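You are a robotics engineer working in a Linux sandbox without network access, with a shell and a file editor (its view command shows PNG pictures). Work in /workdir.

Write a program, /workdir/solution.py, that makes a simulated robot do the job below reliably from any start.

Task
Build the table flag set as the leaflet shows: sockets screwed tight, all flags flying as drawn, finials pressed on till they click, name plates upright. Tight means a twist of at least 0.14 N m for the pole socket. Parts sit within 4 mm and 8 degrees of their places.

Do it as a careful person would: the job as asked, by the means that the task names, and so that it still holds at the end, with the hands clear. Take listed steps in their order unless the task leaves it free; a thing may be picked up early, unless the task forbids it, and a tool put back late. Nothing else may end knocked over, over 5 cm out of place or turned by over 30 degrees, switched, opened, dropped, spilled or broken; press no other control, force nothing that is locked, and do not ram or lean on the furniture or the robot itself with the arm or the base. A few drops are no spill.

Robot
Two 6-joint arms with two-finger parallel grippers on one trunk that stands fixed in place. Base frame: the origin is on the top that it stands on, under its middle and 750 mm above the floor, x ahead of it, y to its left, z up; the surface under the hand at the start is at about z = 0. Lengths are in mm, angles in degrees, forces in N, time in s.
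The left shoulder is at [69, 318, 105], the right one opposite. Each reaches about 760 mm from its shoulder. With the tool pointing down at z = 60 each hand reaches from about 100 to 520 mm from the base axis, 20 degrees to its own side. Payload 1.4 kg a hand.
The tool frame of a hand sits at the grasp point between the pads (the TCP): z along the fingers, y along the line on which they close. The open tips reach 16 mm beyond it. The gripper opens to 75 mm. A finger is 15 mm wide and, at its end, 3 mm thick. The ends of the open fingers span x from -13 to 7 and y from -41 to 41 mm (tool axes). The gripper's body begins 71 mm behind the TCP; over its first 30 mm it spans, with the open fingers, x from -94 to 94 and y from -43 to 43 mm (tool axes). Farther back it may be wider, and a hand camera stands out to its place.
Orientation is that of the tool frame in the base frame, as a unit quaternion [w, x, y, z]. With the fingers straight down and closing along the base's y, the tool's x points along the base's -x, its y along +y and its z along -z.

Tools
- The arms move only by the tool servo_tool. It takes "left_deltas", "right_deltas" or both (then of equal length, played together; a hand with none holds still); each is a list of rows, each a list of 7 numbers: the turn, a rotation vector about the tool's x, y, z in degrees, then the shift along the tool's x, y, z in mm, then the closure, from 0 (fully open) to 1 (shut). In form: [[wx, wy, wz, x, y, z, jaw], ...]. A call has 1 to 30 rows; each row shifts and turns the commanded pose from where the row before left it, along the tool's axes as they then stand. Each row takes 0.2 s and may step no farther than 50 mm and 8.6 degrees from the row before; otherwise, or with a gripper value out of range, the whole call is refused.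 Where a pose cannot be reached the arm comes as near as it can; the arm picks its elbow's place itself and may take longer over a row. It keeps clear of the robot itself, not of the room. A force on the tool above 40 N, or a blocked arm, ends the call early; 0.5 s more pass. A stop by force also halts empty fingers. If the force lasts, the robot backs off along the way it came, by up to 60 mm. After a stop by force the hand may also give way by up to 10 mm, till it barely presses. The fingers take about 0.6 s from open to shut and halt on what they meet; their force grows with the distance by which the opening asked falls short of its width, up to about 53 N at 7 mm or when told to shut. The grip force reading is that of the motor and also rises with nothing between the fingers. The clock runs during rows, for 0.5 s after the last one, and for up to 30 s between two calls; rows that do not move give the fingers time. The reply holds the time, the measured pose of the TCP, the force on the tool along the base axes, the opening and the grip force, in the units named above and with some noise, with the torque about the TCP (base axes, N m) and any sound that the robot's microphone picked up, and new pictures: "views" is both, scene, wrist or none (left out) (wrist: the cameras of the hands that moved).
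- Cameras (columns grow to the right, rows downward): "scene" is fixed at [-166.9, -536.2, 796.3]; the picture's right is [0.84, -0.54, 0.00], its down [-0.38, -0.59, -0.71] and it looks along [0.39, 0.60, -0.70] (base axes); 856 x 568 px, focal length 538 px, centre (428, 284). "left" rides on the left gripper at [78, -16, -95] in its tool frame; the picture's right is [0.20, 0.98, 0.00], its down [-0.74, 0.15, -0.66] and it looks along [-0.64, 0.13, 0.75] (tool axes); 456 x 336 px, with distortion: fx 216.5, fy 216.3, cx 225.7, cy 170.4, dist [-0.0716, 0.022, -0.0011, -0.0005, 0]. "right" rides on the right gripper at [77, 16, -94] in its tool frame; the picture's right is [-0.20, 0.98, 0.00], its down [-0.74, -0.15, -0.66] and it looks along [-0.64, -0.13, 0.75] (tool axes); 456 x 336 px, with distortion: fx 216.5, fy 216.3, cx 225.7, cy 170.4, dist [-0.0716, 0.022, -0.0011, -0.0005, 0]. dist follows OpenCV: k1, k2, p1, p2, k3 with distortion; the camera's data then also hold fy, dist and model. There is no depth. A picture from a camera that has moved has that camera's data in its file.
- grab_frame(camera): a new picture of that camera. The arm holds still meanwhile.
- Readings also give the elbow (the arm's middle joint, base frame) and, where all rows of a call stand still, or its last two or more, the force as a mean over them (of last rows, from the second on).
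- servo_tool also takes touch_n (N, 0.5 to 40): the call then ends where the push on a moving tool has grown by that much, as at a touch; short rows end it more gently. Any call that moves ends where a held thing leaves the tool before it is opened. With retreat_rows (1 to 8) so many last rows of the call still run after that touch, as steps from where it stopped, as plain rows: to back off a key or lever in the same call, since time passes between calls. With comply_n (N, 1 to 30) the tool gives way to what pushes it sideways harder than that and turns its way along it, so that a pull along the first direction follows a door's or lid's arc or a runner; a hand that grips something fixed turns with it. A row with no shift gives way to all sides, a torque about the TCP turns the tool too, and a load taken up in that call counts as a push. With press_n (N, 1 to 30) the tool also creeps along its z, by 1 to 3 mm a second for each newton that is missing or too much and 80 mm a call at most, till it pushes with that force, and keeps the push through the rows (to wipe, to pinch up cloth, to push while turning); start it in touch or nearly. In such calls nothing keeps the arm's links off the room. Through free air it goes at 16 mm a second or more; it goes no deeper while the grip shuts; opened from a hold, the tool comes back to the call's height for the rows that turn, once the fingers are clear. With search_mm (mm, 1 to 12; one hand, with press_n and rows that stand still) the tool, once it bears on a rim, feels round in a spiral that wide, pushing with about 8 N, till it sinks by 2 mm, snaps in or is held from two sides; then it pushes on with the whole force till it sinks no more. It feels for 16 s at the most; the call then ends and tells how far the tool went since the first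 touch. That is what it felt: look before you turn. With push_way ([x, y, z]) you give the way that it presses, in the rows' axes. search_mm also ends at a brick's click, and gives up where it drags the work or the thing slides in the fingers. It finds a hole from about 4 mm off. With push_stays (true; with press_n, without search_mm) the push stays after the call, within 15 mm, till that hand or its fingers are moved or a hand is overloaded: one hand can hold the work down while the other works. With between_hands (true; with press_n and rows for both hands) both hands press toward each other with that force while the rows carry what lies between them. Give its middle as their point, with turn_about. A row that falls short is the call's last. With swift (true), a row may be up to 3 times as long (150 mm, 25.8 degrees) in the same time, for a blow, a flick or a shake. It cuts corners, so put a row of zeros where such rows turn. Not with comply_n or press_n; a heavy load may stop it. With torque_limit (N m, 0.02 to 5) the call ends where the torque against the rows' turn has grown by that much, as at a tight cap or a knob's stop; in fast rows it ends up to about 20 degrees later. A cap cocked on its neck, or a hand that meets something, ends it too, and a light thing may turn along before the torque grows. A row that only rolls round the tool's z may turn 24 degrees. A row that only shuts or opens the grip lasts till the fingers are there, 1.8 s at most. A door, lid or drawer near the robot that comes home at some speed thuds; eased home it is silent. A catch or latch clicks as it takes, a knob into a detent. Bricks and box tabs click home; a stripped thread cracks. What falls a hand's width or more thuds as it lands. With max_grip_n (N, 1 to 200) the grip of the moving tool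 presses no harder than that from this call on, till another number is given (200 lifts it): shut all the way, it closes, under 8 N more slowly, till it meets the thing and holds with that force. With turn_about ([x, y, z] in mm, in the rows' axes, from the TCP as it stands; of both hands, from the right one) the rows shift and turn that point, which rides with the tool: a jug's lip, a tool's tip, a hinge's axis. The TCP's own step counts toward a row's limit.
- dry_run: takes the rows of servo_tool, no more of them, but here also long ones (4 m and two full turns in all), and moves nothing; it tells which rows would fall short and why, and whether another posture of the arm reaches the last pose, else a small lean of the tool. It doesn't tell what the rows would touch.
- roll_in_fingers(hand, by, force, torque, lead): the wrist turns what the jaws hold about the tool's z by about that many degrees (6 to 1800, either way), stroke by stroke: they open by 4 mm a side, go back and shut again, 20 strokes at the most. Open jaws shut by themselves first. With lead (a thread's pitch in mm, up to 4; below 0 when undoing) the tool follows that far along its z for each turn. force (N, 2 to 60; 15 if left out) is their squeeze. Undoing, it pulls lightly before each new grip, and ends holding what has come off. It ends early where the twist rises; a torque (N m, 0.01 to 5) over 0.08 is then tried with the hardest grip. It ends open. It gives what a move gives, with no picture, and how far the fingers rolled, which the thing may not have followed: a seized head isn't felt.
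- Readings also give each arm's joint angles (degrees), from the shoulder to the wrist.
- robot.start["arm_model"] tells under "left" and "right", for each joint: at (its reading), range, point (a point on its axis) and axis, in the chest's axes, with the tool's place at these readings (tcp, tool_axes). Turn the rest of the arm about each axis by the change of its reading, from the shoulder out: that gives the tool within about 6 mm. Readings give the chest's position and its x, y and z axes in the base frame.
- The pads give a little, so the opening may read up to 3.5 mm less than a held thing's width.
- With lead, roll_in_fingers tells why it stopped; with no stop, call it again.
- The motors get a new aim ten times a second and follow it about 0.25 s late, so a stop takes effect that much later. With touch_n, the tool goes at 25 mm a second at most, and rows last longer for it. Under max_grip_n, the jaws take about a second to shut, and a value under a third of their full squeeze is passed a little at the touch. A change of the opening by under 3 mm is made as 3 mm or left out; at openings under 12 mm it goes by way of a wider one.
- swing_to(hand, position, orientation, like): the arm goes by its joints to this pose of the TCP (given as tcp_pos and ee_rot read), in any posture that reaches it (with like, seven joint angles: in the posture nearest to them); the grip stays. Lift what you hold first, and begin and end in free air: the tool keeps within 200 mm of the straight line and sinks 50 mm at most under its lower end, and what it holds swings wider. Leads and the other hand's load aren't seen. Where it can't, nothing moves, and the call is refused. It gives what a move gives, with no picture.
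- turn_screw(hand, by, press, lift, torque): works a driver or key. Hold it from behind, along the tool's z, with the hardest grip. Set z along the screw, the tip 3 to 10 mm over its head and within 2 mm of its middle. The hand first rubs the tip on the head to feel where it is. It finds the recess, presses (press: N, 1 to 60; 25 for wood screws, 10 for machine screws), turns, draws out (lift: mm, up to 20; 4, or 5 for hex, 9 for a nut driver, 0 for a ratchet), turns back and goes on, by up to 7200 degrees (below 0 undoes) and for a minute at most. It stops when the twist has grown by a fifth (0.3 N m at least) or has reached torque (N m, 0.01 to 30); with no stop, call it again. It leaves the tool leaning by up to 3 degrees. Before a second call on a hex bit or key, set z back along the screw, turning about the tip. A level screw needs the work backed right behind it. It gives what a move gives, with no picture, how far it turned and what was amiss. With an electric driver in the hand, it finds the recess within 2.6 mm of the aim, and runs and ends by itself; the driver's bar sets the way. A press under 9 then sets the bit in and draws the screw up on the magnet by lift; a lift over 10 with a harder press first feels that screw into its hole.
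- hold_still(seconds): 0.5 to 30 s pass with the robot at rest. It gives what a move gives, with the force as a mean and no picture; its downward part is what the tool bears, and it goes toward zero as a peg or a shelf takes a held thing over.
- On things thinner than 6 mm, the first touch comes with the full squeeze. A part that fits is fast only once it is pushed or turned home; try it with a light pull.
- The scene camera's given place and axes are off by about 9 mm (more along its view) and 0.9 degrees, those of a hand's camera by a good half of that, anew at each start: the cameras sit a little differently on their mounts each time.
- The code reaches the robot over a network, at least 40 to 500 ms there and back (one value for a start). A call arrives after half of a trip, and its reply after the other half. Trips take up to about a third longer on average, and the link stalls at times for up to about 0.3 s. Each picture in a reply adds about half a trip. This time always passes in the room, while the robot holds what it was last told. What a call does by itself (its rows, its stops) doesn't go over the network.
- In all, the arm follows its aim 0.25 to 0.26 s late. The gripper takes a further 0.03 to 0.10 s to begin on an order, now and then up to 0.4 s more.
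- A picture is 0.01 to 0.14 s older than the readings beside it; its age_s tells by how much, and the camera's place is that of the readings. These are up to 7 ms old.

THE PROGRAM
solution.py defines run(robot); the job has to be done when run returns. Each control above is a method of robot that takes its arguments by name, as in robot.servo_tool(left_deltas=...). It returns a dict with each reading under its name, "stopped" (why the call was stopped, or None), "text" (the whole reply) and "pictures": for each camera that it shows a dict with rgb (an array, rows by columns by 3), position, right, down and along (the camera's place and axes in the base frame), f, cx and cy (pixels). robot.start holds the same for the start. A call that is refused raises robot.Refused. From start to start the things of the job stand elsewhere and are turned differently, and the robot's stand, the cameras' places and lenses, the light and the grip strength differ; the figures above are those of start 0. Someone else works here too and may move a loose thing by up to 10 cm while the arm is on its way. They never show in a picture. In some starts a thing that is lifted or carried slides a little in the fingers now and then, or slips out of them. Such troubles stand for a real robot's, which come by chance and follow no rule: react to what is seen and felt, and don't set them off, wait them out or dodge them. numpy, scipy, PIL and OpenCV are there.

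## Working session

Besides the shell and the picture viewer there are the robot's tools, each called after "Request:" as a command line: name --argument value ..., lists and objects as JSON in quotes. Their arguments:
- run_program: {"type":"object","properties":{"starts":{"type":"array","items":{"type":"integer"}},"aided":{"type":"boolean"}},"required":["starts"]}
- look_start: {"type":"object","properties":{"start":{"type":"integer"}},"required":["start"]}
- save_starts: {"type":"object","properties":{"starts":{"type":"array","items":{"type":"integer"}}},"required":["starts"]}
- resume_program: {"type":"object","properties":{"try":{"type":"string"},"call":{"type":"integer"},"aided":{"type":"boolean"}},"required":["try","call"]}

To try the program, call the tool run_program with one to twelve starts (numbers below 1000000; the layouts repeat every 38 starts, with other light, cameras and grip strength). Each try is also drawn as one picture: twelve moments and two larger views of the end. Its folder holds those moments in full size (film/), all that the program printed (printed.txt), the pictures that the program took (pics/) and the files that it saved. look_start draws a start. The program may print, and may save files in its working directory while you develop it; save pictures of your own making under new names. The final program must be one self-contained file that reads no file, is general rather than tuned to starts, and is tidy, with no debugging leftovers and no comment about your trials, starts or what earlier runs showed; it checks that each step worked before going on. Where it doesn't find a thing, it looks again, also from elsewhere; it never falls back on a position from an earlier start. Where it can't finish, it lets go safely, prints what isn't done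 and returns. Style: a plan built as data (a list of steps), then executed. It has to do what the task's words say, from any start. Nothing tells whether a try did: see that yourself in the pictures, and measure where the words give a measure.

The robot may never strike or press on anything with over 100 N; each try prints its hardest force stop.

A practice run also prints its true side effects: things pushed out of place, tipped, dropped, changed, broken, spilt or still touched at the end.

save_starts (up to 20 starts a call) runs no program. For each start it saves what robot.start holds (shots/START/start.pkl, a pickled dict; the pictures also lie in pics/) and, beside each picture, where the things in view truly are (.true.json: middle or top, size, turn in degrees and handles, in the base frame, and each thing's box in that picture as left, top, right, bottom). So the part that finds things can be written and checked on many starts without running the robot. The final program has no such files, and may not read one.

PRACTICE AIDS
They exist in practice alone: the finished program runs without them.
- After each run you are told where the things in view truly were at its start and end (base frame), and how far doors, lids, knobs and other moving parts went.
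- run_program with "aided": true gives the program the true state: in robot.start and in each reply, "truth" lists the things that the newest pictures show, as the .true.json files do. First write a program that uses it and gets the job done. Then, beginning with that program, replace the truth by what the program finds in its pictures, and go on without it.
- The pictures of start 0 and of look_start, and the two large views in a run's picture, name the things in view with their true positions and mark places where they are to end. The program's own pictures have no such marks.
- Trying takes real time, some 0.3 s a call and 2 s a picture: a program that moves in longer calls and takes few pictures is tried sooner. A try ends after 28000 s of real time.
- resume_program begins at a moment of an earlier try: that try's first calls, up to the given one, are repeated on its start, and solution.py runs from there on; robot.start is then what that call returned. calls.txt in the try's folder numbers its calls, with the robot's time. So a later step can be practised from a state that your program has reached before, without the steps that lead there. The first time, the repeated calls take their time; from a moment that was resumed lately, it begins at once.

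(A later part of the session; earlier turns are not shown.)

```bash
cd /workdir
python sm.py 036
```

```text
036_start46  [0 loorou0] [62@137 finpar0] [89@258 scrChisoctig0] !120 the socket doesn't screw onto its stud
  [122@341 scroffsoctig0] [281@784 scrGersoctig0] [389@1107 scrChisoctig1] [452@1307 staChipolsoc0] slid [486@1399 staoffpolsoc0] slid [520@1482 staGerpolsoc0] [549@1554 flyGerfla0] !556 the German flag has moved (0.07 0.55)
  [557@1576 flyofffla0] [623@1742 flyChifla0] [688@1910 flyGerfla1] [762@2111 preChifin0] [795@2190 preofffin0] [828@2269 preGerfin0] [869@2375 staChiplaslo0] !877 the China plate has moved (0.26 0.56)
  [877@2399 staGerplaslo0] [911@2481 staChiplaslo1] !940 the China plate doesn't go down into its slot
  [942@2549 staChiplaslo2] [979@2636 chethaallflastiflyasdra0] [979@2636 end] | ['the flag set is built', 'end clock 2824.9 cpu 147 calls 1044']
036_start47  [0 loorou0] [62@156 finpar0] [62@156 scrChisoctig0] !100 the socket doesn't screw onto its stud
  [102@308 scroffsoctig0] [187@610 scrGersoctig0] [295@948 scrChisoctig1] !328 the socket doesn't screw onto its stud
  [330@1074 scrChisoctig2] !341 the socket doesn't screw onto its stud
  [343@1111 scrChisoctig3] !354 the socket doesn't screw onto its stud
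  [356@1151 scrChisoctig4] !370 the socket doesn't screw onto its stud
  [372@1196 scrChisoctig5] !383 the socket doesn't screw onto its stud
  [372@1196 end] | ['end clock 1242.1 cpu 62 calls 387']
036_start48  [0 loorou0] [62@130 finpar0] [75@205 scrChisoctig0] [177@503 scroffsoctig0] [285@814 scrGersoctig0] [396@1123 staChipolsoc0] [427@1196 staoffpolsoc0] [460@1276 staGerpolsoc0] [491@1348 flyGerfla0] [521@1423 flyofffla0] slid [583@1578 flyChifla0] [645@1746 preChifin0] ? [688@1850 preofffin0] [723@1940 preGerfin0] [757@2023 staChiplaslo0] [797@2116 staGerplaslo0] [830@2190 chethaallflastiflyasdra0] [830@2190 end] | ['the flag set is built', 'end clock 2555.1 cpu 123 calls 961']
036_start49  [0 loorou0] [62@145 finpar0] [96@301 scrChisoctig0] [183@588 scroffsoctig0] [317@976 scrGersoctig0] slid [428@1320 staChipolsoc0] [463@1416 staoffpolsoc0] slid [527@1592 staGerpolsoc0] !571 the pole sticks on its way down slid [573@1710 staGerpolsoc1] [586@1739 flyGerfla0] slid [631@1874 flyofffla0] [686@2039 flyChifla0] slid [736@2180 preChifin0] [772@2273 preofffin0] slid slid [829@2423 preGerfin0] !864 the finial doesn't click
  [865@2510 preGerfin1] !896 the finial doesn't click
  [909@2616 preGerfin2] ? !940 the right arm was stopped: stopped in row 18 (right hand): the held th !941 the finial is not between the fingers
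  [941@2704 preGerfin3] !949 no camera gets to see the place
  [949@2720 preGerfin4] ? !995 the finial has moved (0.05 0.20)
  [995@2845 preGerfin5] !1010 no camera gets to see the place
  [995@2845 end] | ['end clock 2886.2 cpu 187 calls 1012']
036_start50  [0 loorou0] [62@133 finpar0] [65@172 scrChisoctig0] [148@433 scroffsoctig0] [262@770 scrGersoctig0] [392@1120 staChipolsoc0] slid [477@1324 staoffpolsoc0] slid [510@1404 staGerpolsoc0] !591 the pole sticks on its way down
  [593@1592 staGerpolsoc1] !625 the pole sticks on its way down
  [627@1665 staGerpolsoc2] [702@1828 flyGerfla0] [759@1985 flyofffla0] [837@2183 flyChifla0] slid !861 the right arm was stopped: stopped in row 9 (right hand): the arm was 
  [862@2243 flyChifla1] !868 the right arm was stopped: stopped in row 9 (right hand): the arm was 
  [878@2277 flyChifla2] !904 the right arm was stopped: stopped in row 9 (right hand): the arm was 
  [905@2350 flyChifla3] ? !1035 not every Chinese flag is to be seen
  [1035@2736 flyChifla4] ? !1113 not every Chinese flag is to be seen
  [1113@2970 flyChifla5] ? !1192 not every Chinese flag is to be seen
  [1113@2970 end] | ['end clock 3213.1 cpu 213 calls 1193']
036_start51  [0 loorou0] [62@139 finpar0] [62@139 scrChisoctig0] [158@462 scroffsoctig0] [260@766 scrGersoctig0] [387@1152 staChipolsoc0] [444@1301 staoffpolsoc0] [482@1398 staGerpolsoc0] [514@1484 flyGerfla0] !521 the German flag has moved (0.07 0.50)
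  [521@1509 flyofffla0] ? !554 the office flag doesn't show clearly
  [554@1609 flyChifla0] slid [613@1778 flyGerfla1] ? !675 the German flag is not in its seat
  [675@1956 flyofffla1] ? [776@2254 flyGerfla2] [825@2402 preChifin0] [857@2480 preofffin0] [887@2555 preGerfin0] [972@2757 staChiplaslo0] [1009@2855 staGerplaslo0] [1049@2967 chethaallflastiflyasdra0] !1182 the flags don't all stay along the base
  [1182@3367 chethaallflastiflyasdra1] [1182@3367 end] | ['the flag set is built', 'end clock 3409.0 cpu 189 calls 1196']
036_start52  [0 loorou0] [62@131 finpar0] [86@255 scrChisoctig0] [211@617 scroffsoctig0] [336@964 scrGersoctig0] !389 the socket has moved (0.37 0.45)
  [389@1098 scrGersoctig1] !420 the socket doesn't screw onto its stud
  [421@1164 scrGersoctig2] [481@1361 staChipolsoc0] [512@1433 staoffpolsoc0] slid [542@1506 staGerpolsoc0] [579@1593 flyGerfla0] [652@1787 flyofffla0] [691@1890 flyChifla0] slid [745@2037 preChifin0] ? [789@2150 preofffin0] [832@2255 preGerfin0] !875 the finial doesn't click
  [877@2367 preGerfin1] [892@2408 staChiplaslo0] slid !923 the China plate doesn't go down into its slot
  [925@2478 staChiplaslo1] !967 the China plate doesn't go down into its slot
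  [969@2565 staChiplaslo2] [989@2608 staGerplaslo0] [1025@2687 chethaallflastiflyasdra0] [1025@2687 end] | ['the flag set is built', 'end clock 2799.9 cpu 181 calls 1068']
036_start53  [0 loorou0] [62@131 finpar0] [79@224 scrChisoctig0] [189@548 scroffsoctig0] [335@953 scrGersoctig0] [448@1277 staChipolsoc0] slid [479@1361 staoffpolsoc0] [511@1446 staGerpolsoc0] [544@1531 flyGerfla0] [590@1655 flyofffla0] [665@1883 flyChifla0] slid ? !754 the Chinese flag doesn't show clearly
  [754@2100 flyChifla1] [771@2154 preChifin0] [807@2248 preofffin0] [841@2329 preGerfin0] ? [908@2496 staChiplaslo0] !936 the China plate doesn't go down into its slot
  [938@2566 staChiplaslo1] !954 the China plate doesn't go down into its slot
  [956@2604 staChiplaslo2] !972 the China plate doesn't go down into its slot
  [974@2645 staChiplaslo3] [998@2699 staGerplaslo0] !1032 the Germany plate doesn't go down into its slot
  [1034@2778 staGerplaslo1] !1054 the Germany plate doesn't go down into its slot
  [1056@2820 staGerplaslo2] !1069 the Germany plate doesn't go down into its slot
  [1071@2848 staGerplaslo3] !1088 the Germany plate doesn't go down into its slot
  [1090@2883 staGerplaslo4] !1120 the Germany plate doesn't go down into its slot
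  [1122@2943 staGerplaslo5] !1135 the Germany plate doesn't go down into its slot
  [1122@2943 end] | ['end clock 2995.3 cpu 168 calls 1148']
036_start54  [0 loorou0] [62@134 finpar0] [67@181 scrChisoctig0] [151@438 scroffsoctig0] slid [254@728 scrGersoctig0] !260 no way is found to move the socket
  [260@746 scrGersoctig1] !264 no way is found to move the socket
  [264@758 scrGersoctig2] !268 no way is found to move the socket
  [268@769 scrGersoctig3] !272 no way is found to move the socket
  [272@784 scrGersoctig4] !278 no way is found to move the socket
  [278@802 scrGersoctig5] !282 no way is found to move the socket
  [278@802 end] | ['end clock 815.6 cpu 56 calls 283']
036_start55  [0 loorou0] [62@143 finpar0] [74@220 scrChisoctig0] !128 the socket doesn't screw onto its stud
  [130@384 scroffsoctig0] [213@635 scrGersoctig0] [339@995 scrChisoctig1] [384@1125 staChipolsoc0] [415@1204 staoffpolsoc0] slid [521@1472 staGerpolsoc0] slid ? !638 not every pole is to be seen
  [638@1799 staGerpolsoc1] ? !694 not every pole is to be seen
  [694@1960 staGerpolsoc2] ? !754 not every pole is to be seen
  [754@2139 staGerpolsoc3] ? !810 not every pole is to be seen
  [810@2304 staGerpolsoc4] ? !868 not every pole is to be seen
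  [868@2480 staGerpolsoc5] ? !924 not every pole is to be seen
  [868@2480 end] | ['end clock 2647.0 cpu 101 calls 925']
```

```bash
cd /workdir/src && cat b_shapes.py | sed -n 1,60p | head -0; cat f_arm.py h_parts.py i_cell.py
```

```text
# ---------------------------------------------------------------- the arms

STIFFNESS = np.radians([80, 80, 80, 10, 10, 10])  # N m per degree
SHAKE = np.outer((1.5, -1.1, 0.7, -0.3, 0), (0.35, 0.65, -0.45, -0.5, -0.55, 0.45))
ROW_MM, ROW_DEGREES = 48.0, 8.3


def friction(q):
    """Degrees that each joint trails its aim."""
    return np.array([0.25, 0.27, 0.1, 0.48, 0.48, 0.43]) + (0, 0.09, 0.13, 0.02, 0.03, 0) * np.abs(weight_torques(q)) / STIFFNESS


def eased(count):
    """Shares of a way, from its first step to its end, that begin and end gently."""
    steps = np.minimum(1, np.minimum(np.arange(count) + 0.8, np.arange(count)[::-1] * 0.8 + 0.3) / 2.2)
    return np.cumsum(steps) / steps.sum()


class Arm:
    """One arm. It is told true poses; it turns them into what the motors must read, and leads their friction."""

    def __init__(self, robot, name):
        self.robot, self.name, self.side = robot, name, SIDES[name]
        self.stated_root = shift(60, 300 * self.side)
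        self.build = Build(self.side, np.eye(4))
        self.gains = np.ones(3)
        self.held, self.grips, self.grasp, self.taken = None, None, None, None
        self.opening = OPENING
        self.way, self.bias = np.zeros(6), np.zeros(6)
        self.aim_known, self.heard = False, ""
        self.take_readings(robot.start)
        self.aim, self.arrived = self.read, self.tool

    def take_readings(self, reply):
        self.reply = reply
        angles, mirror = reply[f"{self.name}_joint angles"], -self.side
        read = np.array([mirror * angles[0], angles[1], angles[3], angles[4], mirror * (angles[5] - 90), mirror * angles[6]])
        frames = links(self.stated_root, read)
        rates = np.radians(1000 * np.array([joint_torques(frames, frames[6, :3, 3], way) for way in np.eye(3)]))
        miss = reply[f"{self.name}_tcp_pos"] - frames[6, :3, 3]
        self.read = read + rates.T @ np.linalg.solve(rates @ rates.T + 12 * np.eye(3), miss)
        self.heard += reply.get("heard") or ""
        if self.held is not None:
            self.held.pose = self.tool @ inverse(self.grasp)
        self.width, self.force = reply[f"{self.name}_gripper_width"], np.array(reply[f"{self.name}_wrist_force"])

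    @property
    def joints(self):
        return self.build.true_joints(self.read, self.way)

    @property
    def tool(self):
        return self.frames(self.joints)[6]

    def frames(self, q):
        return links(self.build.root, q, self.build.tool)

    def solve(self, tool):
        return solve_joints(self.build.root, tool, self.build.tool)

    def leeway(self, q):
        """Degrees left to the nearest joint limit; far below 0 where there is no posture."""
        read = q - self.build.zero
        return np.nan_to_num(np.minimum(read - JOINT_LOW, JOINT_HIGH - read).min(-1), nan=-99)

    def rows(self, aims):
        """Servo rows that take the commanded pose through these joint aims."""
        rows, jaw = [], float(np.clip(1 - self.opening / OPENING, 0, 1))
        for aim in np.clip(aims, JOINT_LOW + 0.3, JOINT_HIGH - 0.3):
            for count in itertools.count(1):
                tools = links(self.stated_root, np.linspace(self.aim, aim, count + 1))[:, 6]
                steps = untwist(inverse(tools[:-1]) @ tools[1:])
                if length(steps[:, :3]).max() < ROW_MM and length(steps[:, 3:]).max() < ROW_DEGREES:
                    break
            rows += [[*map(float, step[3:]), *map(float, step[:3]), jaw] for step in steps]
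            self.aim = aim
        return rows

    def drive(self, aims, **options):
        """Sends the joints through these aims, and tells why they were stopped, if they were."""
        rows = self.rows(aims)
        for first in range(0, len(rows), 30):
            self.take_readings(self.robot.servo_tool(**{f"{self.name}_deltas": rows[first:first + 30]}, **options))
            if self.reply["stopped"]:
                self.aim, self.aim_known = self.read, False
                return self.reply["stopped"]
        return None

    def servo(self, aims, **options):
        if self.drive(aims, **options):
            raise Trouble(f"the {self.name} arm was stopped: {self.reply['stopped']}")

    def renew_aim(self):
        """Sets the commanded pose afresh, so that it is known again. Only for use in free air."""
        aim = np.clip(self.read, JOINT_LOW + 1, JOINT_HIGH - 1)
        tool, mirror = links(self.stated_root, aim)[6], -self.side
        like = [mirror * aim[0], aim[1], 0, aim[2], aim[3], mirror * aim[4] + 90, mirror * aim[5]]
        reply = self.robot.swing_to(hand=self.name, position=tool[:3, 3].tolist(), like=[float(a) for a in like],
                                    orientation=np.roll(Rotation.from_matrix(tool[:3, :3]).as_quat(), 1).tolist())
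        self.aim, self.aim_known = aim, True
        self.take_readings(reply)

    def aims_for(self, path):
        """Aims that take the joints through true angles in spite of their friction, and the way that each then went last."""
        last, way, aims = self.joints, self.way, []
        lead = np.clip(self.aim - self.read, -friction(last) - 0.4, friction(last) + 0.4)
        for q, usual in zip(path, friction(path)):
            most = np.maximum(usual, np.abs(lead) - 0.03 * np.abs(q - last))
            lead = np.clip(lead + 2 * (q - last), np.where(lead < 0, -most, -usual), np.where(lead > 0, most, usual))
            way, last = np.clip(way + (q - last) / 0.15, -1, 1), q
            aims.append(self.build.read_joints(q, way) + lead)
        return np.array(aims), way

    def follow(self, path, **options):
        """Moves through true joint angles, a row for each."""
        aims, self.way = self.aims_for(np.array(path))
        self.servo(aims, **options)

    def travel(self, stops):
        """Moves in straight lines of the joints through the given postures."""
        path, last = [], self.joints
        for stop in stops:
            tools = self.frames(np.linspace(last, stop, 8))[:, 6]
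            steps = untwist(inverse(tools[:-1]) @ tools[1:])
            rows = max(7 * length(steps[:, :3]).max() / 44, 7 * length(steps[:, 3:]).max() / 7.6, np.abs(stop - last).max() / 7)
            path += list(last + (stop - last) * eased(int(rows) + 4)[:, None])
            last = stop
        self.follow(path)
        self.bias, self.arrived = np.zeros(6), self.tool
        if np.abs(self.aim - self.read).max() > 3:
            self.aim, self.aim_known = self.read, False

    def postures(self, tools):
        path = self.solve(tools)
        if self.leeway(path).min() < -1.5:
            raise Trouble(f"the {self.name} arm can't reach that far")
        return path

    def glide(self, goal, step=10.0, **options):
        """Moves the tool in a straight line, by at most step mm a row."""
        way = offset(goal, self.tool)
        count = int(max(length(way[:3]), 2.5 * length(way[3:])) / step + 2.5)
        self.follow(self.postures(nudge(self.tool, way * eased(count)[:, None])), **options)

    def settle(self, posture):
        """Shakes the joints loose from their friction round a posture."""
        self.servo(self.build.read_joints(posture, 0) + SHAKE)
        self.way = np.zeros(6)

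    def line_up(self, goal, way, within, tries=3, point=(0, 0, 0)):
        """Comes up to a pose along a way, after shaking the joints loose, till a point of the tool is near enough to its line."""
        path = self.postures(pose(position=np.outer(np.linspace(-9, 0, 5), way)) @ goal)
        going = np.clip((path[-1] - path[0]) / 0.7, -1, 1)
        wanted = self.build.read_joints(path, going)
        for gain in (0.7, 0.5, 0.4, 0.4)[:tries]:
            self.servo(np.concatenate([wanted[0] + SHAKE, wanted[1:] + friction(path[-1]) * going]) + self.bias)
            self.way, self.bias = going, np.clip(self.bias + gain * (wanted[-1] - self.read), -1.5, 1.5)
            miss = carry(self.tool, [point])[0] - carry(goal, [point])[0]
            if length(miss - 0.6 * (miss @ way) * way) < within:
                break
        print("      line up", gain, miss, self.bias)

    def push_offset(self, q, force):
        """What to add to the joint aims for the fingertips to push straight down with a force."""
        frames = self.frames(q)
        return joint_torques(frames, carry(frames[..., 6, :, :], [(0, 0, 9)])[..., 0, :], -force * UP) / STIFFNESS

    def set_opening(self, opening, **options):
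        self.opening = opening
        self.servo([self.aim] * 2, **options)

    def look(self):
        """A new picture from this hand, at rest."""
        self.servo([self.aim], views="wrist")
        pictures = self.reply.get("pictures") or {}
        if self.name not in pictures:
            pictures = self.robot.grab_frame(camera=self.name)["pictures"]
        view = View(pictures[self.name])
        view.side, view.read, view.way, view.width = self.side, self.read, self.way, self.width
        return self.place_view(view)

    def place_view(self, view):
        tool = self.frames(self.build.true_joints(view.read, view.way))[6]
        view.place(tool, tool @ self.build.camera, self.gains)
        return view

    def body(self, q):
        """The balls of the arm's links, without the gripper."""
        frames = self.frames(q)
        return np.concatenate([moved_balls(frames[..., k, :, :], balls) for k, balls in enumerate(LINK_BALLS)], -2)

    def hand(self, width, load=True):
        """The balls of the gripper and of what it holds, in tool axes."""
        balls = gripper_balls(self.side, width)
        if load and self.held is not None:
            balls = np.concatenate([balls, moved_balls(inverse(self.grasp), self.held.kind.balls)])
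        return balls


# ---------------------------------------------------------------- the set's parts
# A part's frame sits at the middle of its foot, z up. The base's x runs to the right as the leaflet shows it.

BASE_TOP, STUD_TOP, SLOT_TOP, BOARD_TOP, HOLDER_TOP = 22.0, 33.0, 30.0, 8.0, 34.0
STUDS = ((-135, 18), (-30, 18), (75, 18))
SLOTS = ((-95, -30), (110, -30))
HOLDERS = ((-60, 70), (0, 70), (60, 70))
RACKS = ((0, -90), (0, -55))
PLINTH = Solid([(x * (164.7 - short), y * (44.4 - narrow), z) for x in (1, -1) for y in (1, -1) for z, short, narrow in
                ((0, 0.6, 0.6), (0.6, 0, 0.6), (0.6, 0.6, 0), (19.2, 0, 1.8), (19.2, 1.8, 0), (21, 1.8, 1.8))], "mahogany")
BASE = Kind("base", [PLINTH] + [lathe([(21, 2.6), (33.5, 2.6)], "steel", at) for at in STUDS]
            + [box((x - 48.6, x + 48.6), (y - 6.7, y + 6.7), *layer) for x, y in SLOTS for layer in (((21, 29.6),), ((29.65, 29.7), "brass"))],
            ("mahogany", "brass"), rims=[box((x - 46.1, x + 46.1), (y - 3.5, y + 3.5), (29.75, 29.8), "rim") for x, y in SLOTS])
SLAB = box((-99.4, 99.4), (-109.6, 109.6), (0, BOARD_TOP), "wood")
BOARD = Kind("board", [SLAB], ("wood",))
POLE_BOARD = Kind("pole board", [SLAB] + [lathe([(BOARD_TOP, 10), (HOLDER_TOP, 10)], None, at) for at in HOLDERS], ("wood",))
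FLAG_BOARD = Kind("flag board", [SLAB] + [lathe([(BOARD_TOP, 4), (33, 4)], None, (x, 83)) for x in (-60, 0, 60)]
                  + [box((x - 50, x + 50), (y - 7, y + 7), (BOARD_TOP, 18)) for x, y in RACKS], ("wood",))
SOCKET = Kind("socket", [lathe([(0, 13.5), (14, 13.5)], "brass"), lathe([(14, 8.65), (38, 8.65)], "brass")],
              ("brass",), ((0, 0), (0, 101), (0, 180)), [rim(38.05, 8.6), rim(38.15, 4.2), rim(-0.05, 13.4), rim(-0.15, 3), rim(14.05, 13.4)])
FINIAL = Kind("finial", [lathe([(0, 7.15), (9, 7.2), (12, 7.75), (15, 7.6), (18, 6.2), (27.5, 0.3)], "brass")],
              ("brass",), ((0, 0), (0, 86), (0, 106)), [rim(-0.05, 7.1), rim(-0.15, 4.3)])
POLE = Kind("pole", [lathe([(0, 3.85), (157, 3.85), (158, 3.1)], "steel"), lathe([(78.6, 6.4), (82.8, 6.4)], "steel")])
POLE_END = lathe([(-13, 3.85), (-1, 3.85), (0, 3.1)], "steel")
BARE_TOP = Kind("pole top", [POLE_END, lathe([(-50, 3.85), (-13, 3.85)], "steel"), lathe([(-158, 3.85), (-50, 3.85)])], rims=[rim(0.05, 3.2)])
CLAD_TOP = Kind("pole top", [POLE_END, lathe([(-38, 7.3), (-15, 7.3)], "sleeve"), lathe([(-75, 7.3), (-38, 7.3)])], rims=[rim(0.05, 3.2)])


def flag(name, bands, emblem=None):
    """A flag from its bands as (bottom, top, colour) and its emblem as (x, z, half width, half height, colour)."""
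    solids = [lathe([(0, 7.3), (60, 7.3)], "pale")] + [box((7, 90.8), (-0.6, 0.6), band[:2], band[2]) for band in bands]
    if emblem:
        x, z, wide, high, colour = emblem
        solids.append(Solid([(x + wide * np.cos(a), y, z + high * np.sin(a)) for a in np.radians(range(0, 360, 30)) for y in (-0.7, 0.7)], colour))
    return Kind(name, solids, tuple(dict.fromkeys(solid.colour for solid in solids[1:] + solids[:1])), ((0, 0), (90, 0), (-90, 0)), [rim(-0.05, 7.2)])


FLAGS = (flag("Chinese flag", [(2, 58, "red")], (21, 44.5, 5, 5, "brass")),
         flag("office flag", [(10.5, 58, "blue"), (6.5, 10.5, "brass"), (2, 6.5, "blue")], (48.5, 36, 17, 14, "pale")),
         flag("German flag", [(20.7, 39.3, "red"), (2, 20.7, "brass"), (39.3, 58, "black")]))
PLATES = (Kind("China plate", [box((-44.7, 44.7), (-1.9, 1.9), (0, 34.2), "brass")], ("brass",)),
          Kind("Germany plate", [box((-44.7, 44.7), (-1.9, 1.9), (0, 34.2), "steel")]))
PARTS = (SOCKET, POLE, FINIAL, *FLAGS, *PLATES)

HEAP = Solid([(15 + long * np.cos(a), wide * np.sin(a), z) for z, long, wide in ((45, 135, 100), (95, 120, 90), (150, 60, 50))
              for a in np.radians(range(0, 360, 30))])
TRAY = Kind("laundry tray", [box((-145.5, 145.5), (-109.5, 109.5), (0, 61), "grey"), HEAP])
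LEADS = Kind("tray of leads", [box((-107, 107), (-258, 258), (0, 10.5), "black")], ("black",))
LEAFLET = Kind("leaflet", [box((-230, 230), (0, 325), (-25, 3))])


# ---------------------------------------------------------------- the work cell

# Joint angles of the left arm; the right arm takes them mirrored.
PARKED = (30, -25, 85, 70, 0, 0)
SURVEY = ((42, -41, 109, 82, 9, 39), (63, -22, 107, 71, -5, 91), (2, -12, 104, 81, -37, 80), (-57, -21, 107, 74, -23, 103),
          (-35, 22, 62, 62, 15, 35), (-35, -25, 105, 75, 0, -15), (-66, 34, 34, 76, -41, -102), (-50, 1, 121, -13, -29, -101),
          (-62, -3, 92, 60, -6, -100), (-56, -33, 105, 79, -2, -93), (0, -35, 105, 80, 0, 0), (5, 5, 80, 66, -8, -30),
          (9, -11, 102, 80, 34, -104), (70, -16, 111, 72, 46, -97))
MAST = obstacle("mast", [Solid([(x + dx, y, z) for x, z in ((0, 0), (0, 80), (-330, 620)) for dx in (-45, 45) for y in (-45, 45)])])
FEET = [obstacle("arm foot", [box((-40, 40), (-102, 102), (0, 20))], shift(60, 300 * side)) for side in SIDES.values()]
UNSEEN = obstacle("room not yet seen", [box((215, 600), (130, 900), (0, 185)), box((140, 600), (-900, 900), (0, 120)),
                                     Solid([(x, y, z) for y in (-500, 600) for x, z in ((455, 0), (540, 330), (800, 0), (800, 330))])])


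def mirrored(posture, side):
    return np.array(posture, float) * (side, 1, 1, 1, side, side)


class Cell:
    """Both arms and what is known to stand around them."""

    def __init__(self, robot):
        self.robot = robot
        self.arms = [Arm(robot, name) for name in SIDES]
        self.things = [MAST, *FEET, UNSEEN]
        self.busy, self.views, self.bare = None, [], None
        self.mounted = {}  # the parts that are on the base, by their kind and place
        self.lost, self.troubles = set(), 0  # the things that seem to have moved; the troubles of the step at hand
        self.rng = np.random.default_rng(1)

    def other(self, arm):
        return self.arms[1 - self.arms.index(arm)]

    def space(self, arm, hand=None, skip=()):
        """The arm's room once the other arm is parked, unless that one is busy where it is."""
        other = self.other(arm)
        things = [thing for thing in self.things if thing not in skip and thing is not arm.held and thing is not other.held]
        posture = other.joints if other is self.busy else mirrored(PARKED, other.side)
        return Space(arm, things, other, posture, arm.hand(max(arm.width, arm.opening)) if hand is None else hand)

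    def holder(self, thing):
        return next((arm for arm in self.arms if arm.held is thing), None)

    def all(self, *kinds):
        return [thing for thing in self.things if thing.kind in kinds]

    @property
    def base(self):
        return self.all(BASE)[0]

    def loose(self, *kinds):
        """The parts of these kinds that are not yet on the base."""
        return [thing for thing in self.all(*kinds) if thing not in self.mounted.values()]

    def others(self, *but):
        return [thing for thing in self.things if thing not in but and thing is not UNSEEN]

    def park(self, arm):
        posture = mirrored(PARKED, arm.side)
        if np.abs(arm.joints - posture).max() > 7:
            other, space = self.other(arm), self.space(arm)
            self.take_route(arm, Space(arm, space.things, other, other.joints, space.hand), posture)

    def go(self, arm, posture, opening=None):
        """Takes an arm to a posture through free air; the fingers go to the opening on the way."""
        if self.other(arm) is not self.busy:
            self.park(self.other(arm))
        space = self.space(arm, None if opening is None else arm.hand(max(opening, arm.width)))
        self.take_route(arm, space, posture, opening)

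    def take_route(self, arm, space, posture, opening=None):
        stops = space.route(arm.joints, posture)
        if stops is None:
            raise Trouble(f"the {arm.name} arm finds no free way")
        if not arm.aim_known and space.clearance(arm.joints)[0] > 8:
            arm.renew_aim()
        arm.opening = arm.opening if opening is None else opening
        arm.travel(stops)
        if not arm.aim_known and space.clearance(arm.joints)[0] > 8:
            arm.renew_aim()
            arm.travel([posture])

    def rise(self, arm):
        """Takes an arm straight up out of whatever stands round it, before anything has been seen."""
        start = arm.tool
        outward = np.cross(unit((start[:3, 3] - arm.build.root[:3, 3]) * (1, 1, 0)), UP)
        tools = np.array([nudge(start, np.r_[(z - start[2, 3]) * UP, outward * np.interp(z, (start[2, 3], 145, 250), (0, 3, 36))])
                          for z in np.linspace(start[2, 3], 250, 9)[1:]])
        path = arm.solve(tools)
        arm.opening = OPENING
        arm.follow(path[np.isfinite(path).all(1)])
        arm.renew_aim()

    def calibrate(self):
        """Looks round with both hands, finds how the arms truly stand, and gives the points of the room that were matched."""
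        for arm in self.arms:
            self.rise(arm)
        views = []
        for arm in self.arms:
            own = []
            for posture in SURVEY:
                self.go(arm, mirrored(posture, arm.side))
                own.append(arm.look())
            arm.build = Build(arm.side, find_mount(arm.side, own))
            for view in own:
                arm.place_view(view)
            views += own
        builds, points, miss = fit_builds([arm.build for arm in self.arms], views)
        print(f"arms calibrated on {len(points)} points, {miss:.2f} pixels off")
        for arm, build in zip(self.arms, builds):
            arm.build = build
            arm.gains = table_gains([arm.place_view(view) for view in views if view.side == arm.side])
        self.views = views
        self.change_frame(np.eye(4))
        return points

    def change_frame(self, change, things=()):
        for arm in self.arms:
            arm.build.root = change @ arm.build.root
            for view in self.views:
                if view.side == arm.side:
                    arm.place_view(view)
        for thing in things:
            thing.pose = change @ thing.pose

    def sight_lines(self, eyes, point, skip=()):
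        """Which of the eyes have a free line of sight to the point."""
        free, pieces = np.ones(len(eyes), bool), [piece for thing in self.others(*skip) for piece in thing.pieces()]
        if self.busy:
            pieces += gripper_pieces(self.busy.tool, self.busy.width)
            balls = np.concatenate([self.busy.body(self.busy.joints), moved_balls(self.busy.tool, self.busy.hand(0, load=False)[2 * len(FINGER_BALLS):])])
            for share in np.linspace(0.2, 1, 9):
                free &= (length((point + share * (eyes - point))[:, None] - balls[:, :3]) > balls[:, 3] + 12).all(1)
        for solid, T in pieces:
            start = carry(inverse(T), [point])[0]
            if solid.distance(start) > 1:
                free &= solid.entry(start, carry(inverse(T), eyes) - start) > 1
        return free

    def look_at(self, point, distance, arms=None, skip=(), apart_from=(), square_to=None, elevation=55):
        """A picture of a point from about that distance, from another side than some views, or square to one."""
        choices = []
        for arm in arms or [a for a in self.arms if a is not self.busy]:
            count = 1500
            swing = np.degrees(np.arctan2(*(point - arm.build.root[:3, 3])[1::-1]))
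            pitch, tip, roll, out, across, farther = self.rng.uniform((75, -65, -110, -75, -25, 0.85), (205, 65, 110, -35, 25, 1.5), (count, 6)).T
            tools = turn(Z, swing) @ turn(Y, pitch) @ turn(X, tip) @ turn(Z, roll)
            eye = arm.build.camera[:3, 3]
            ways = unit(np.column_stack([out, across * 0.6, np.full(count, 45.0)]) + (45, 0, 0) - eye)
            rays = np.einsum("nij,nj->ni", tools[:, :3, :3], ways)
            eyes = point - rays * distance * farther[:, None]
            tools[:, :3, 3] = eyes - tools[:, :3, :3] @ eye
            postures = arm.solve(tools)
            costs = (np.abs(postures - arm.joints).max(1) / 60 + 3 * np.abs(farther - 1)
                     + np.abs(np.degrees(np.arcsin(-rays[:, 2])) - elevation) / 25)
            for view in apart_from:
                costs += 4 * ramp(rays @ unit(point - view.camera[:3, 3]), 0.6, 1)
            if square_to is not None:
                costs += 6 * (rays @ unit(point - square_to.camera[:3, 3])) ** 2
            good = np.flatnonzero((arm.leeway(postures) > 3) & self.sight_lines(eyes, point, skip))
            good = good[np.argsort(costs[good])][:250]
            if len(good):
                good = good[self.space(arm, None if arm.held else arm.hand(OPENING)).clearance(postures[good]) > TRAVEL_MARGIN]
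            choices += [(costs[k], arm, postures[k]) for k in good[:2]]
        for _, arm, posture in sorted(choices, key=lambda choice: choice[0]):
            try:
                self.go(arm, posture, None if arm.held else OPENING)
                return arm.look()
            except Trouble as trouble:
                print(trouble)
        raise Trouble("no camera gets to see the place")


def table_gains(views):
    """The factors that make the table top neutral grey in one camera's pictures."""
    spots = np.column_stack(grid(np.arange(110, 450, 12), np.arange(-600, 600, 12), [0]))
    colours = np.concatenate([sample(view.rgb, pixels[None])[0] for view in views
                              for pixels in [to_pixels(carry(inverse(view.camera), spots))]]).astype(float)
    colours = colours[(colours.min(1) > 70) & (colours[:, 2] > 0.78 * colours[:, 0])]
    return 150 / np.median(colours, 0)
```

```bash
cd /workdir/src && cat j_moves.py k_stock.py
```

```text
# ---------------------------------------------------------------- choosing how to hold and move a part

APPROACH = 40.0  # the straight last stretch to a grip, along the fingers
NEEDED = 4.0  # the least room for the hand at its work; the fingertips may come nearer


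class Grips:
    """The ways to hold a kind of part: the tool's poses in the part's frame, and what each costs.

    In the given frame, the pads meet the part at (x, 0, height), depth beyond the TCP, and the tool leans by tilt
    from z toward a heading. The fingers are sent press farther, till they touch what the part lies on; a part that
    rolls may turn round its z as they shut."""

    def __init__(self, kind, width, opening, force, cost, xs, heights, headings, tilts, depths, frame=np.eye(4), press=0.0, rolls=False):
        self.kind, self.width, self.opening, self.force, self.press, self.rolls = kind, width, opening, force, press, rolls
        x, height, tilt, depth = grid(xs, heights, tilts, depths)
        self.tools, self.costs, free = np.zeros((0, 4, 4)), np.zeros(0), None
        for towards in headings:
            tools = frame @ shift(x, 0, height) @ turn(Z, towards) @ turn(Y, 180 - tilt) @ shift(0.3 * (TIP - depth), 0, -depth)
            if free is None or abs(kind.size[X] - kind.size[Y]) > 1:
                free = self.fitting(tools)
            self.tools = np.concatenate([self.tools, tools[free]])
            self.costs = np.concatenate([self.costs, (cost(x, height, tilt, depth) + np.zeros(len(x)))[free]])

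    def fitting(self, tools):
        """At which of the tool poses nothing but the pads meets the part."""
        part, free = Thing(self.kind, np.eye(4)), np.ones(len(tools), bool)
        for gap, back in ((self.width, 0), (self.opening, 0), (self.opening, 12), (self.opening, 30)):
            balls = moved_balls(tools[free] @ shift(z=-back), gripper_balls(1, gap))
            room = part.distance(balls[..., :3].reshape(-1, 3)).reshape(balls.shape[:2]) - balls[..., 3]
            free[free] = (room.min(1) > -0.45) & (room[:, 2 * len(FINGER_BALLS):].min(1) > 5)
        return free


def overhang(tilt, depth):
    """How far a fingertip reaches past the middle of a rod that crosses the pad at that tilt and depth."""
    return (TIP - depth) * np.abs(np.sin(np.radians(tilt))) + 5.7 * np.abs(np.cos(np.radians(tilt)))


@dataclass
class Move:
    cost: float
    arm: Arm
    grips: Grips
    grasp: np.ndarray
    goal: np.ndarray
    resting: np.ndarray = None  # how the thing will lie, if the goal is only a stop on the table


def work_hand(arm, grips):
    """The gripper's balls as it opens for a grip, shrunk toward the tips by what these may come nearer."""
    balls = arm.hand(grips.opening, load=False)
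    balls[:, 3] -= np.interp(balls[:, 2], (-30, 5), (0, NEEDED - 0.3))
    return balls


def reach_costs(arm, tools, rise):
    """What it costs to come near the joints' limits at these tool poses, on the way in and above them."""
    postures = arm.solve(np.array([tools, tools @ shift(z=-APPROACH), shift(z=rise) @ tools]))
    leeway, elbow = arm.leeway(postures).min(0), np.nan_to_num(postures[..., 2]).min(0)
    return np.where((leeway > 2.5) & (elbow > 37), 2 * ramp(leeway, 16, 2) ** 2 + 5 * ramp(elbow, 70, 37) ** 2, np.inf)


def push_costs(arm, tools, force):
    """What it costs in the wrist's strain to push down with a force at these tool poses."""
    postures = np.nan_to_num(arm.solve(tools))
    strain = arm.push_offset(postures, force)
    return np.where(arm.leeway(postures + strain) > 0, (np.abs(strain).max(-1) / 20) ** 2, np.inf)


def room_costs(space, tools, rise):
    """What it costs to come near the things round about at these tool poses, on the way in and above them."""
    costs = np.zeros(len(tools))
    for T in (tools, tools @ shift(z=-APPROACH / 2), tools @ shift(z=-APPROACH), shift(z=rise / 2) @ tools, shift(z=rise) @ tools):
        alive = np.flatnonzero(np.isfinite(costs))
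        if len(alive):
            room = space.clearance(np.nan_to_num(space.arm.solve(T[alive])))
            costs[alive] = np.maximum(costs[alive], np.where(room > 1.5, 3 * ramp(room, 16, NEEDED) ** 2 + 6 * ramp(room, NEEDED, 1.5), np.inf))
    return costs


def above_table(tools, hand):
    return (tools[:, 2, :3] @ hand[:, :3].T + tools[:, 2, 3:] - hand[:, 3]).min(1) > NEEDED - 1


def cheap_first(items, costs, most):
    order = np.argsort(costs)[:min(most, np.isfinite(costs).sum())]
    return items[order], costs[order]


def pick_options(cell, arm, thing, grips, rise, skip=()):
    """The grips, cheapest first, by which an arm can take a thing and lift it by rise, with their costs."""
    sunk = -gap_to_things(moved_balls(thing.pose, np.pad(thing.kind.corners, ((0, 0), (0, 1)))), cell.all(POLE_BOARD, FLAG_BOARD, LEADS))
    tools, hand = shift(z=np.clip(sunk, 0, 3)) @ thing.pose @ grips.tools, work_hand(arm, grips)
    alive = np.flatnonzero((np.abs(tools[:, 2, Y]) < 0.55) & (tools[:, 2, Z] < 0.2) & above_table(tools, hand))
    costs = grips.costs[alive] + reach_costs(arm, tools[alive], rise) + 8 * tools[alive, 2, Y] ** 2
    for tool in thing.missed:
        costs += 7 * np.exp(-length(tools[alive, :3, 3] - tool[:3, 3]) / 40 - length(tools[alive, :3, Z] - tool[:3, Z]) / 0.5)
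    alive, costs = cheap_first(alive, costs, 900)
    alive, costs = cheap_first(alive, costs + room_costs(cell.space(arm, hand, [thing, *skip]), tools[alive], rise), 400)
    return grips.tools[alive], costs


def cheapest_move(cell, arm, thing, grips, grasps, costs, goals, goal_costs, rise, skip=(), force=0):
    """The best pair of one of the grasps and one of the goals, where the thing comes down from rise above it."""
    if not len(grasps) or not len(goals):
        return None
    goal, grasp = grid(np.arange(len(goals)), np.arange(len(grasps)))
    totals = costs[grasp] + (goal_costs + np.zeros(len(goals)))[goal]
    order, space, best = np.argsort(totals, kind="stable"), cell.space(arm, work_hand(arm, grips), [thing, *skip]), None
    for pairs in np.array_split(order, len(order) // 3000 + 1):
        if best is not None and totals[pairs[0]] > best.cost - 0.3:
            break
        pairs = pairs[above_table(goals[goal[pairs]] @ grasps[grasp[pairs]], space.hand)]
        tools = goals[goal[pairs]] @ grasps[grasp[pairs]]
        pairs, sums = cheap_first(pairs, totals[pairs] + reach_costs(arm, tools, rise) + (push_costs(arm, tools, force) if force else 0), 600)
        for first in range(0, len(pairs), 100):
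            if best is not None and sums[first] > best.cost - 0.3:
                break
            batch = pairs[first:first + 100]
            full = sums[first:first + 100] + room_costs(space, goals[goal[batch]] @ grasps[grasp[batch]], rise)
            if full.min() < (np.inf if best is None else best.cost):
                best = Move(full.min(), arm, grips, grasps[grasp[batch[full.argmin()]]], goals[goal[batch[full.argmin()]]])
    return best


def cheapest(moves):
    return min((move for move in moves if move is not None), key=lambda move: move.cost, default=None)


def all_round(at, step=15):
    """A pose, turned to every heading about its own z."""
    return at @ turn(Z, np.arange(0, 360, step))


def squared_up(T):
    """The pose of a round part, turned about its own z till its y is level and its x points down."""
    return T @ turn(Z, np.degrees(np.arctan2(-T[2, Y], -T[2, X])))


# ---------------------------------------------------------------- taking stock

TABLE = np.array([(0, -750), (580, 750)])
SURE = 0.5  # the score from which a thing counts as found


def look_again(cell, point, views, distance=230):
    """One more view of a point, from a side that the given views don't have, if a camera can get there."""
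    try:
        cell.views.append(cell.look_at(point, distance, apart_from=views))
        return cell.views[-1:]
    except Trouble as trouble:
        print(trouble)
        return []


def find_for_sure(cell, kind, count, low, high):
    """So many things of a kind. Where they don't show clearly, the hands look closer, and then all over the area."""
    spots = [np.array([x, y, 10]) for x in np.linspace(low[0], high[0], 4)[1:-1] for y in np.arange(low[1] + 80, high[1], 160)]
    checked, extra = [], []
    for _ in range(len(spots) + 2 * count + 2):
        found = search(kind, cell.views, low, high, cell.others(), count)
        doubtful = [thing.middle() for thing in found if thing.score < SURE]
        if len(found) == count and not doubtful:
            return found
        fresh = [spot for spot in doubtful if sum(length(spot - old) < 40 for old in checked) < 2] or spots
        if not fresh:
            break
        checked.append(fresh.pop(0))
        extra += look_again(cell, checked[-1], extra[-1:])
    if len(found) < count or found[-1].score < 0.25:
        raise Trouble(f"not every {kind.name} is to be seen")
    return found


def furnish_boards(cell, boards):
    """Tells the two boards apart by what stands on them, and adds them with their poles and plates."""
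    def dressed(board, half_turn, kind, loads, places):
        stand = Thing(kind, board.pose @ turn(Z, half_turn), board.score)
        starts = [stand.pose @ shift(x, y, BOARD_TOP) for x, y in places]
        return [stand] + [fit_thing(load, start, best_views(cell.views, carry(start, [load.middle])[0], 40, 7), [stand], (2,) * 6, (5, 3, 2))
                          for load, start in zip(loads, starts)]

    for kind, loads, places in ((FLAG_BOARD, PLATES, RACKS), (POLE_BOARD, (POLE,) * 3, HOLDERS)):
        board, things = max(((board, dressed(board, half_turn, kind, loads, places)) for board in boards for half_turn in (0, 180)),
                            key=lambda choice: sum(thing.score for thing in choice[1]))
        boards.remove(board)
        cell.things += things


def survey(cell):
    """Calibrates the arms, and finds what stands round the work."""
    points = cell.calibrate()
    cell.things += [*find_leaflet(points), *find_tray(cell.views), *find_leads(cell.views)]


def take_stock(cell):
    cell.things = [MAST, *FEET, UNSEEN, *cell.all(LEAFLET, TRAY, LEADS)]
    cell.things += find_for_sure(cell, BASE, 1, *TABLE)
    flags = []
    for _ in FLAGS:
        rest = [kind for kind in FLAGS if kind not in [flag.kind for flag in flags]]
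        flags += sorted((flag for kind in rest for flag in search(kind, cell.views, *TABLE, cell.others() + flags)), key=lambda flag: flag.score)[-1:]
    cell.things += flags
    furnish_boards(cell, find_for_sure(cell, BOARD, 2, *TABLE))
    cell.change_frame(levelling(cell.all(BASE, POLE_BOARD, FLAG_BOARD)), cell.others(MAST, *FEET))
    cell.things.remove(UNSEEN)
    cell.bare = bare_table(cell.views)
    middle = cell.all(POLE_BOARD)[0].pose[:2, 3]
    for kind in (SOCKET, FINIAL):
        cell.things += find_for_sure(cell, kind, 3, middle - 250, middle + 250)
    for kind in FLAGS:
        if not any(flag.score > 0.7 * SURE for flag in cell.all(kind)):
            cell.things = cell.others(*cell.all(kind))
            middle = cell.all(FLAG_BOARD)[0].pose[:2, 3]
            cell.things += find_for_sure(cell, kind, 1, middle - 300, middle + 300)
    cell.views = []
```

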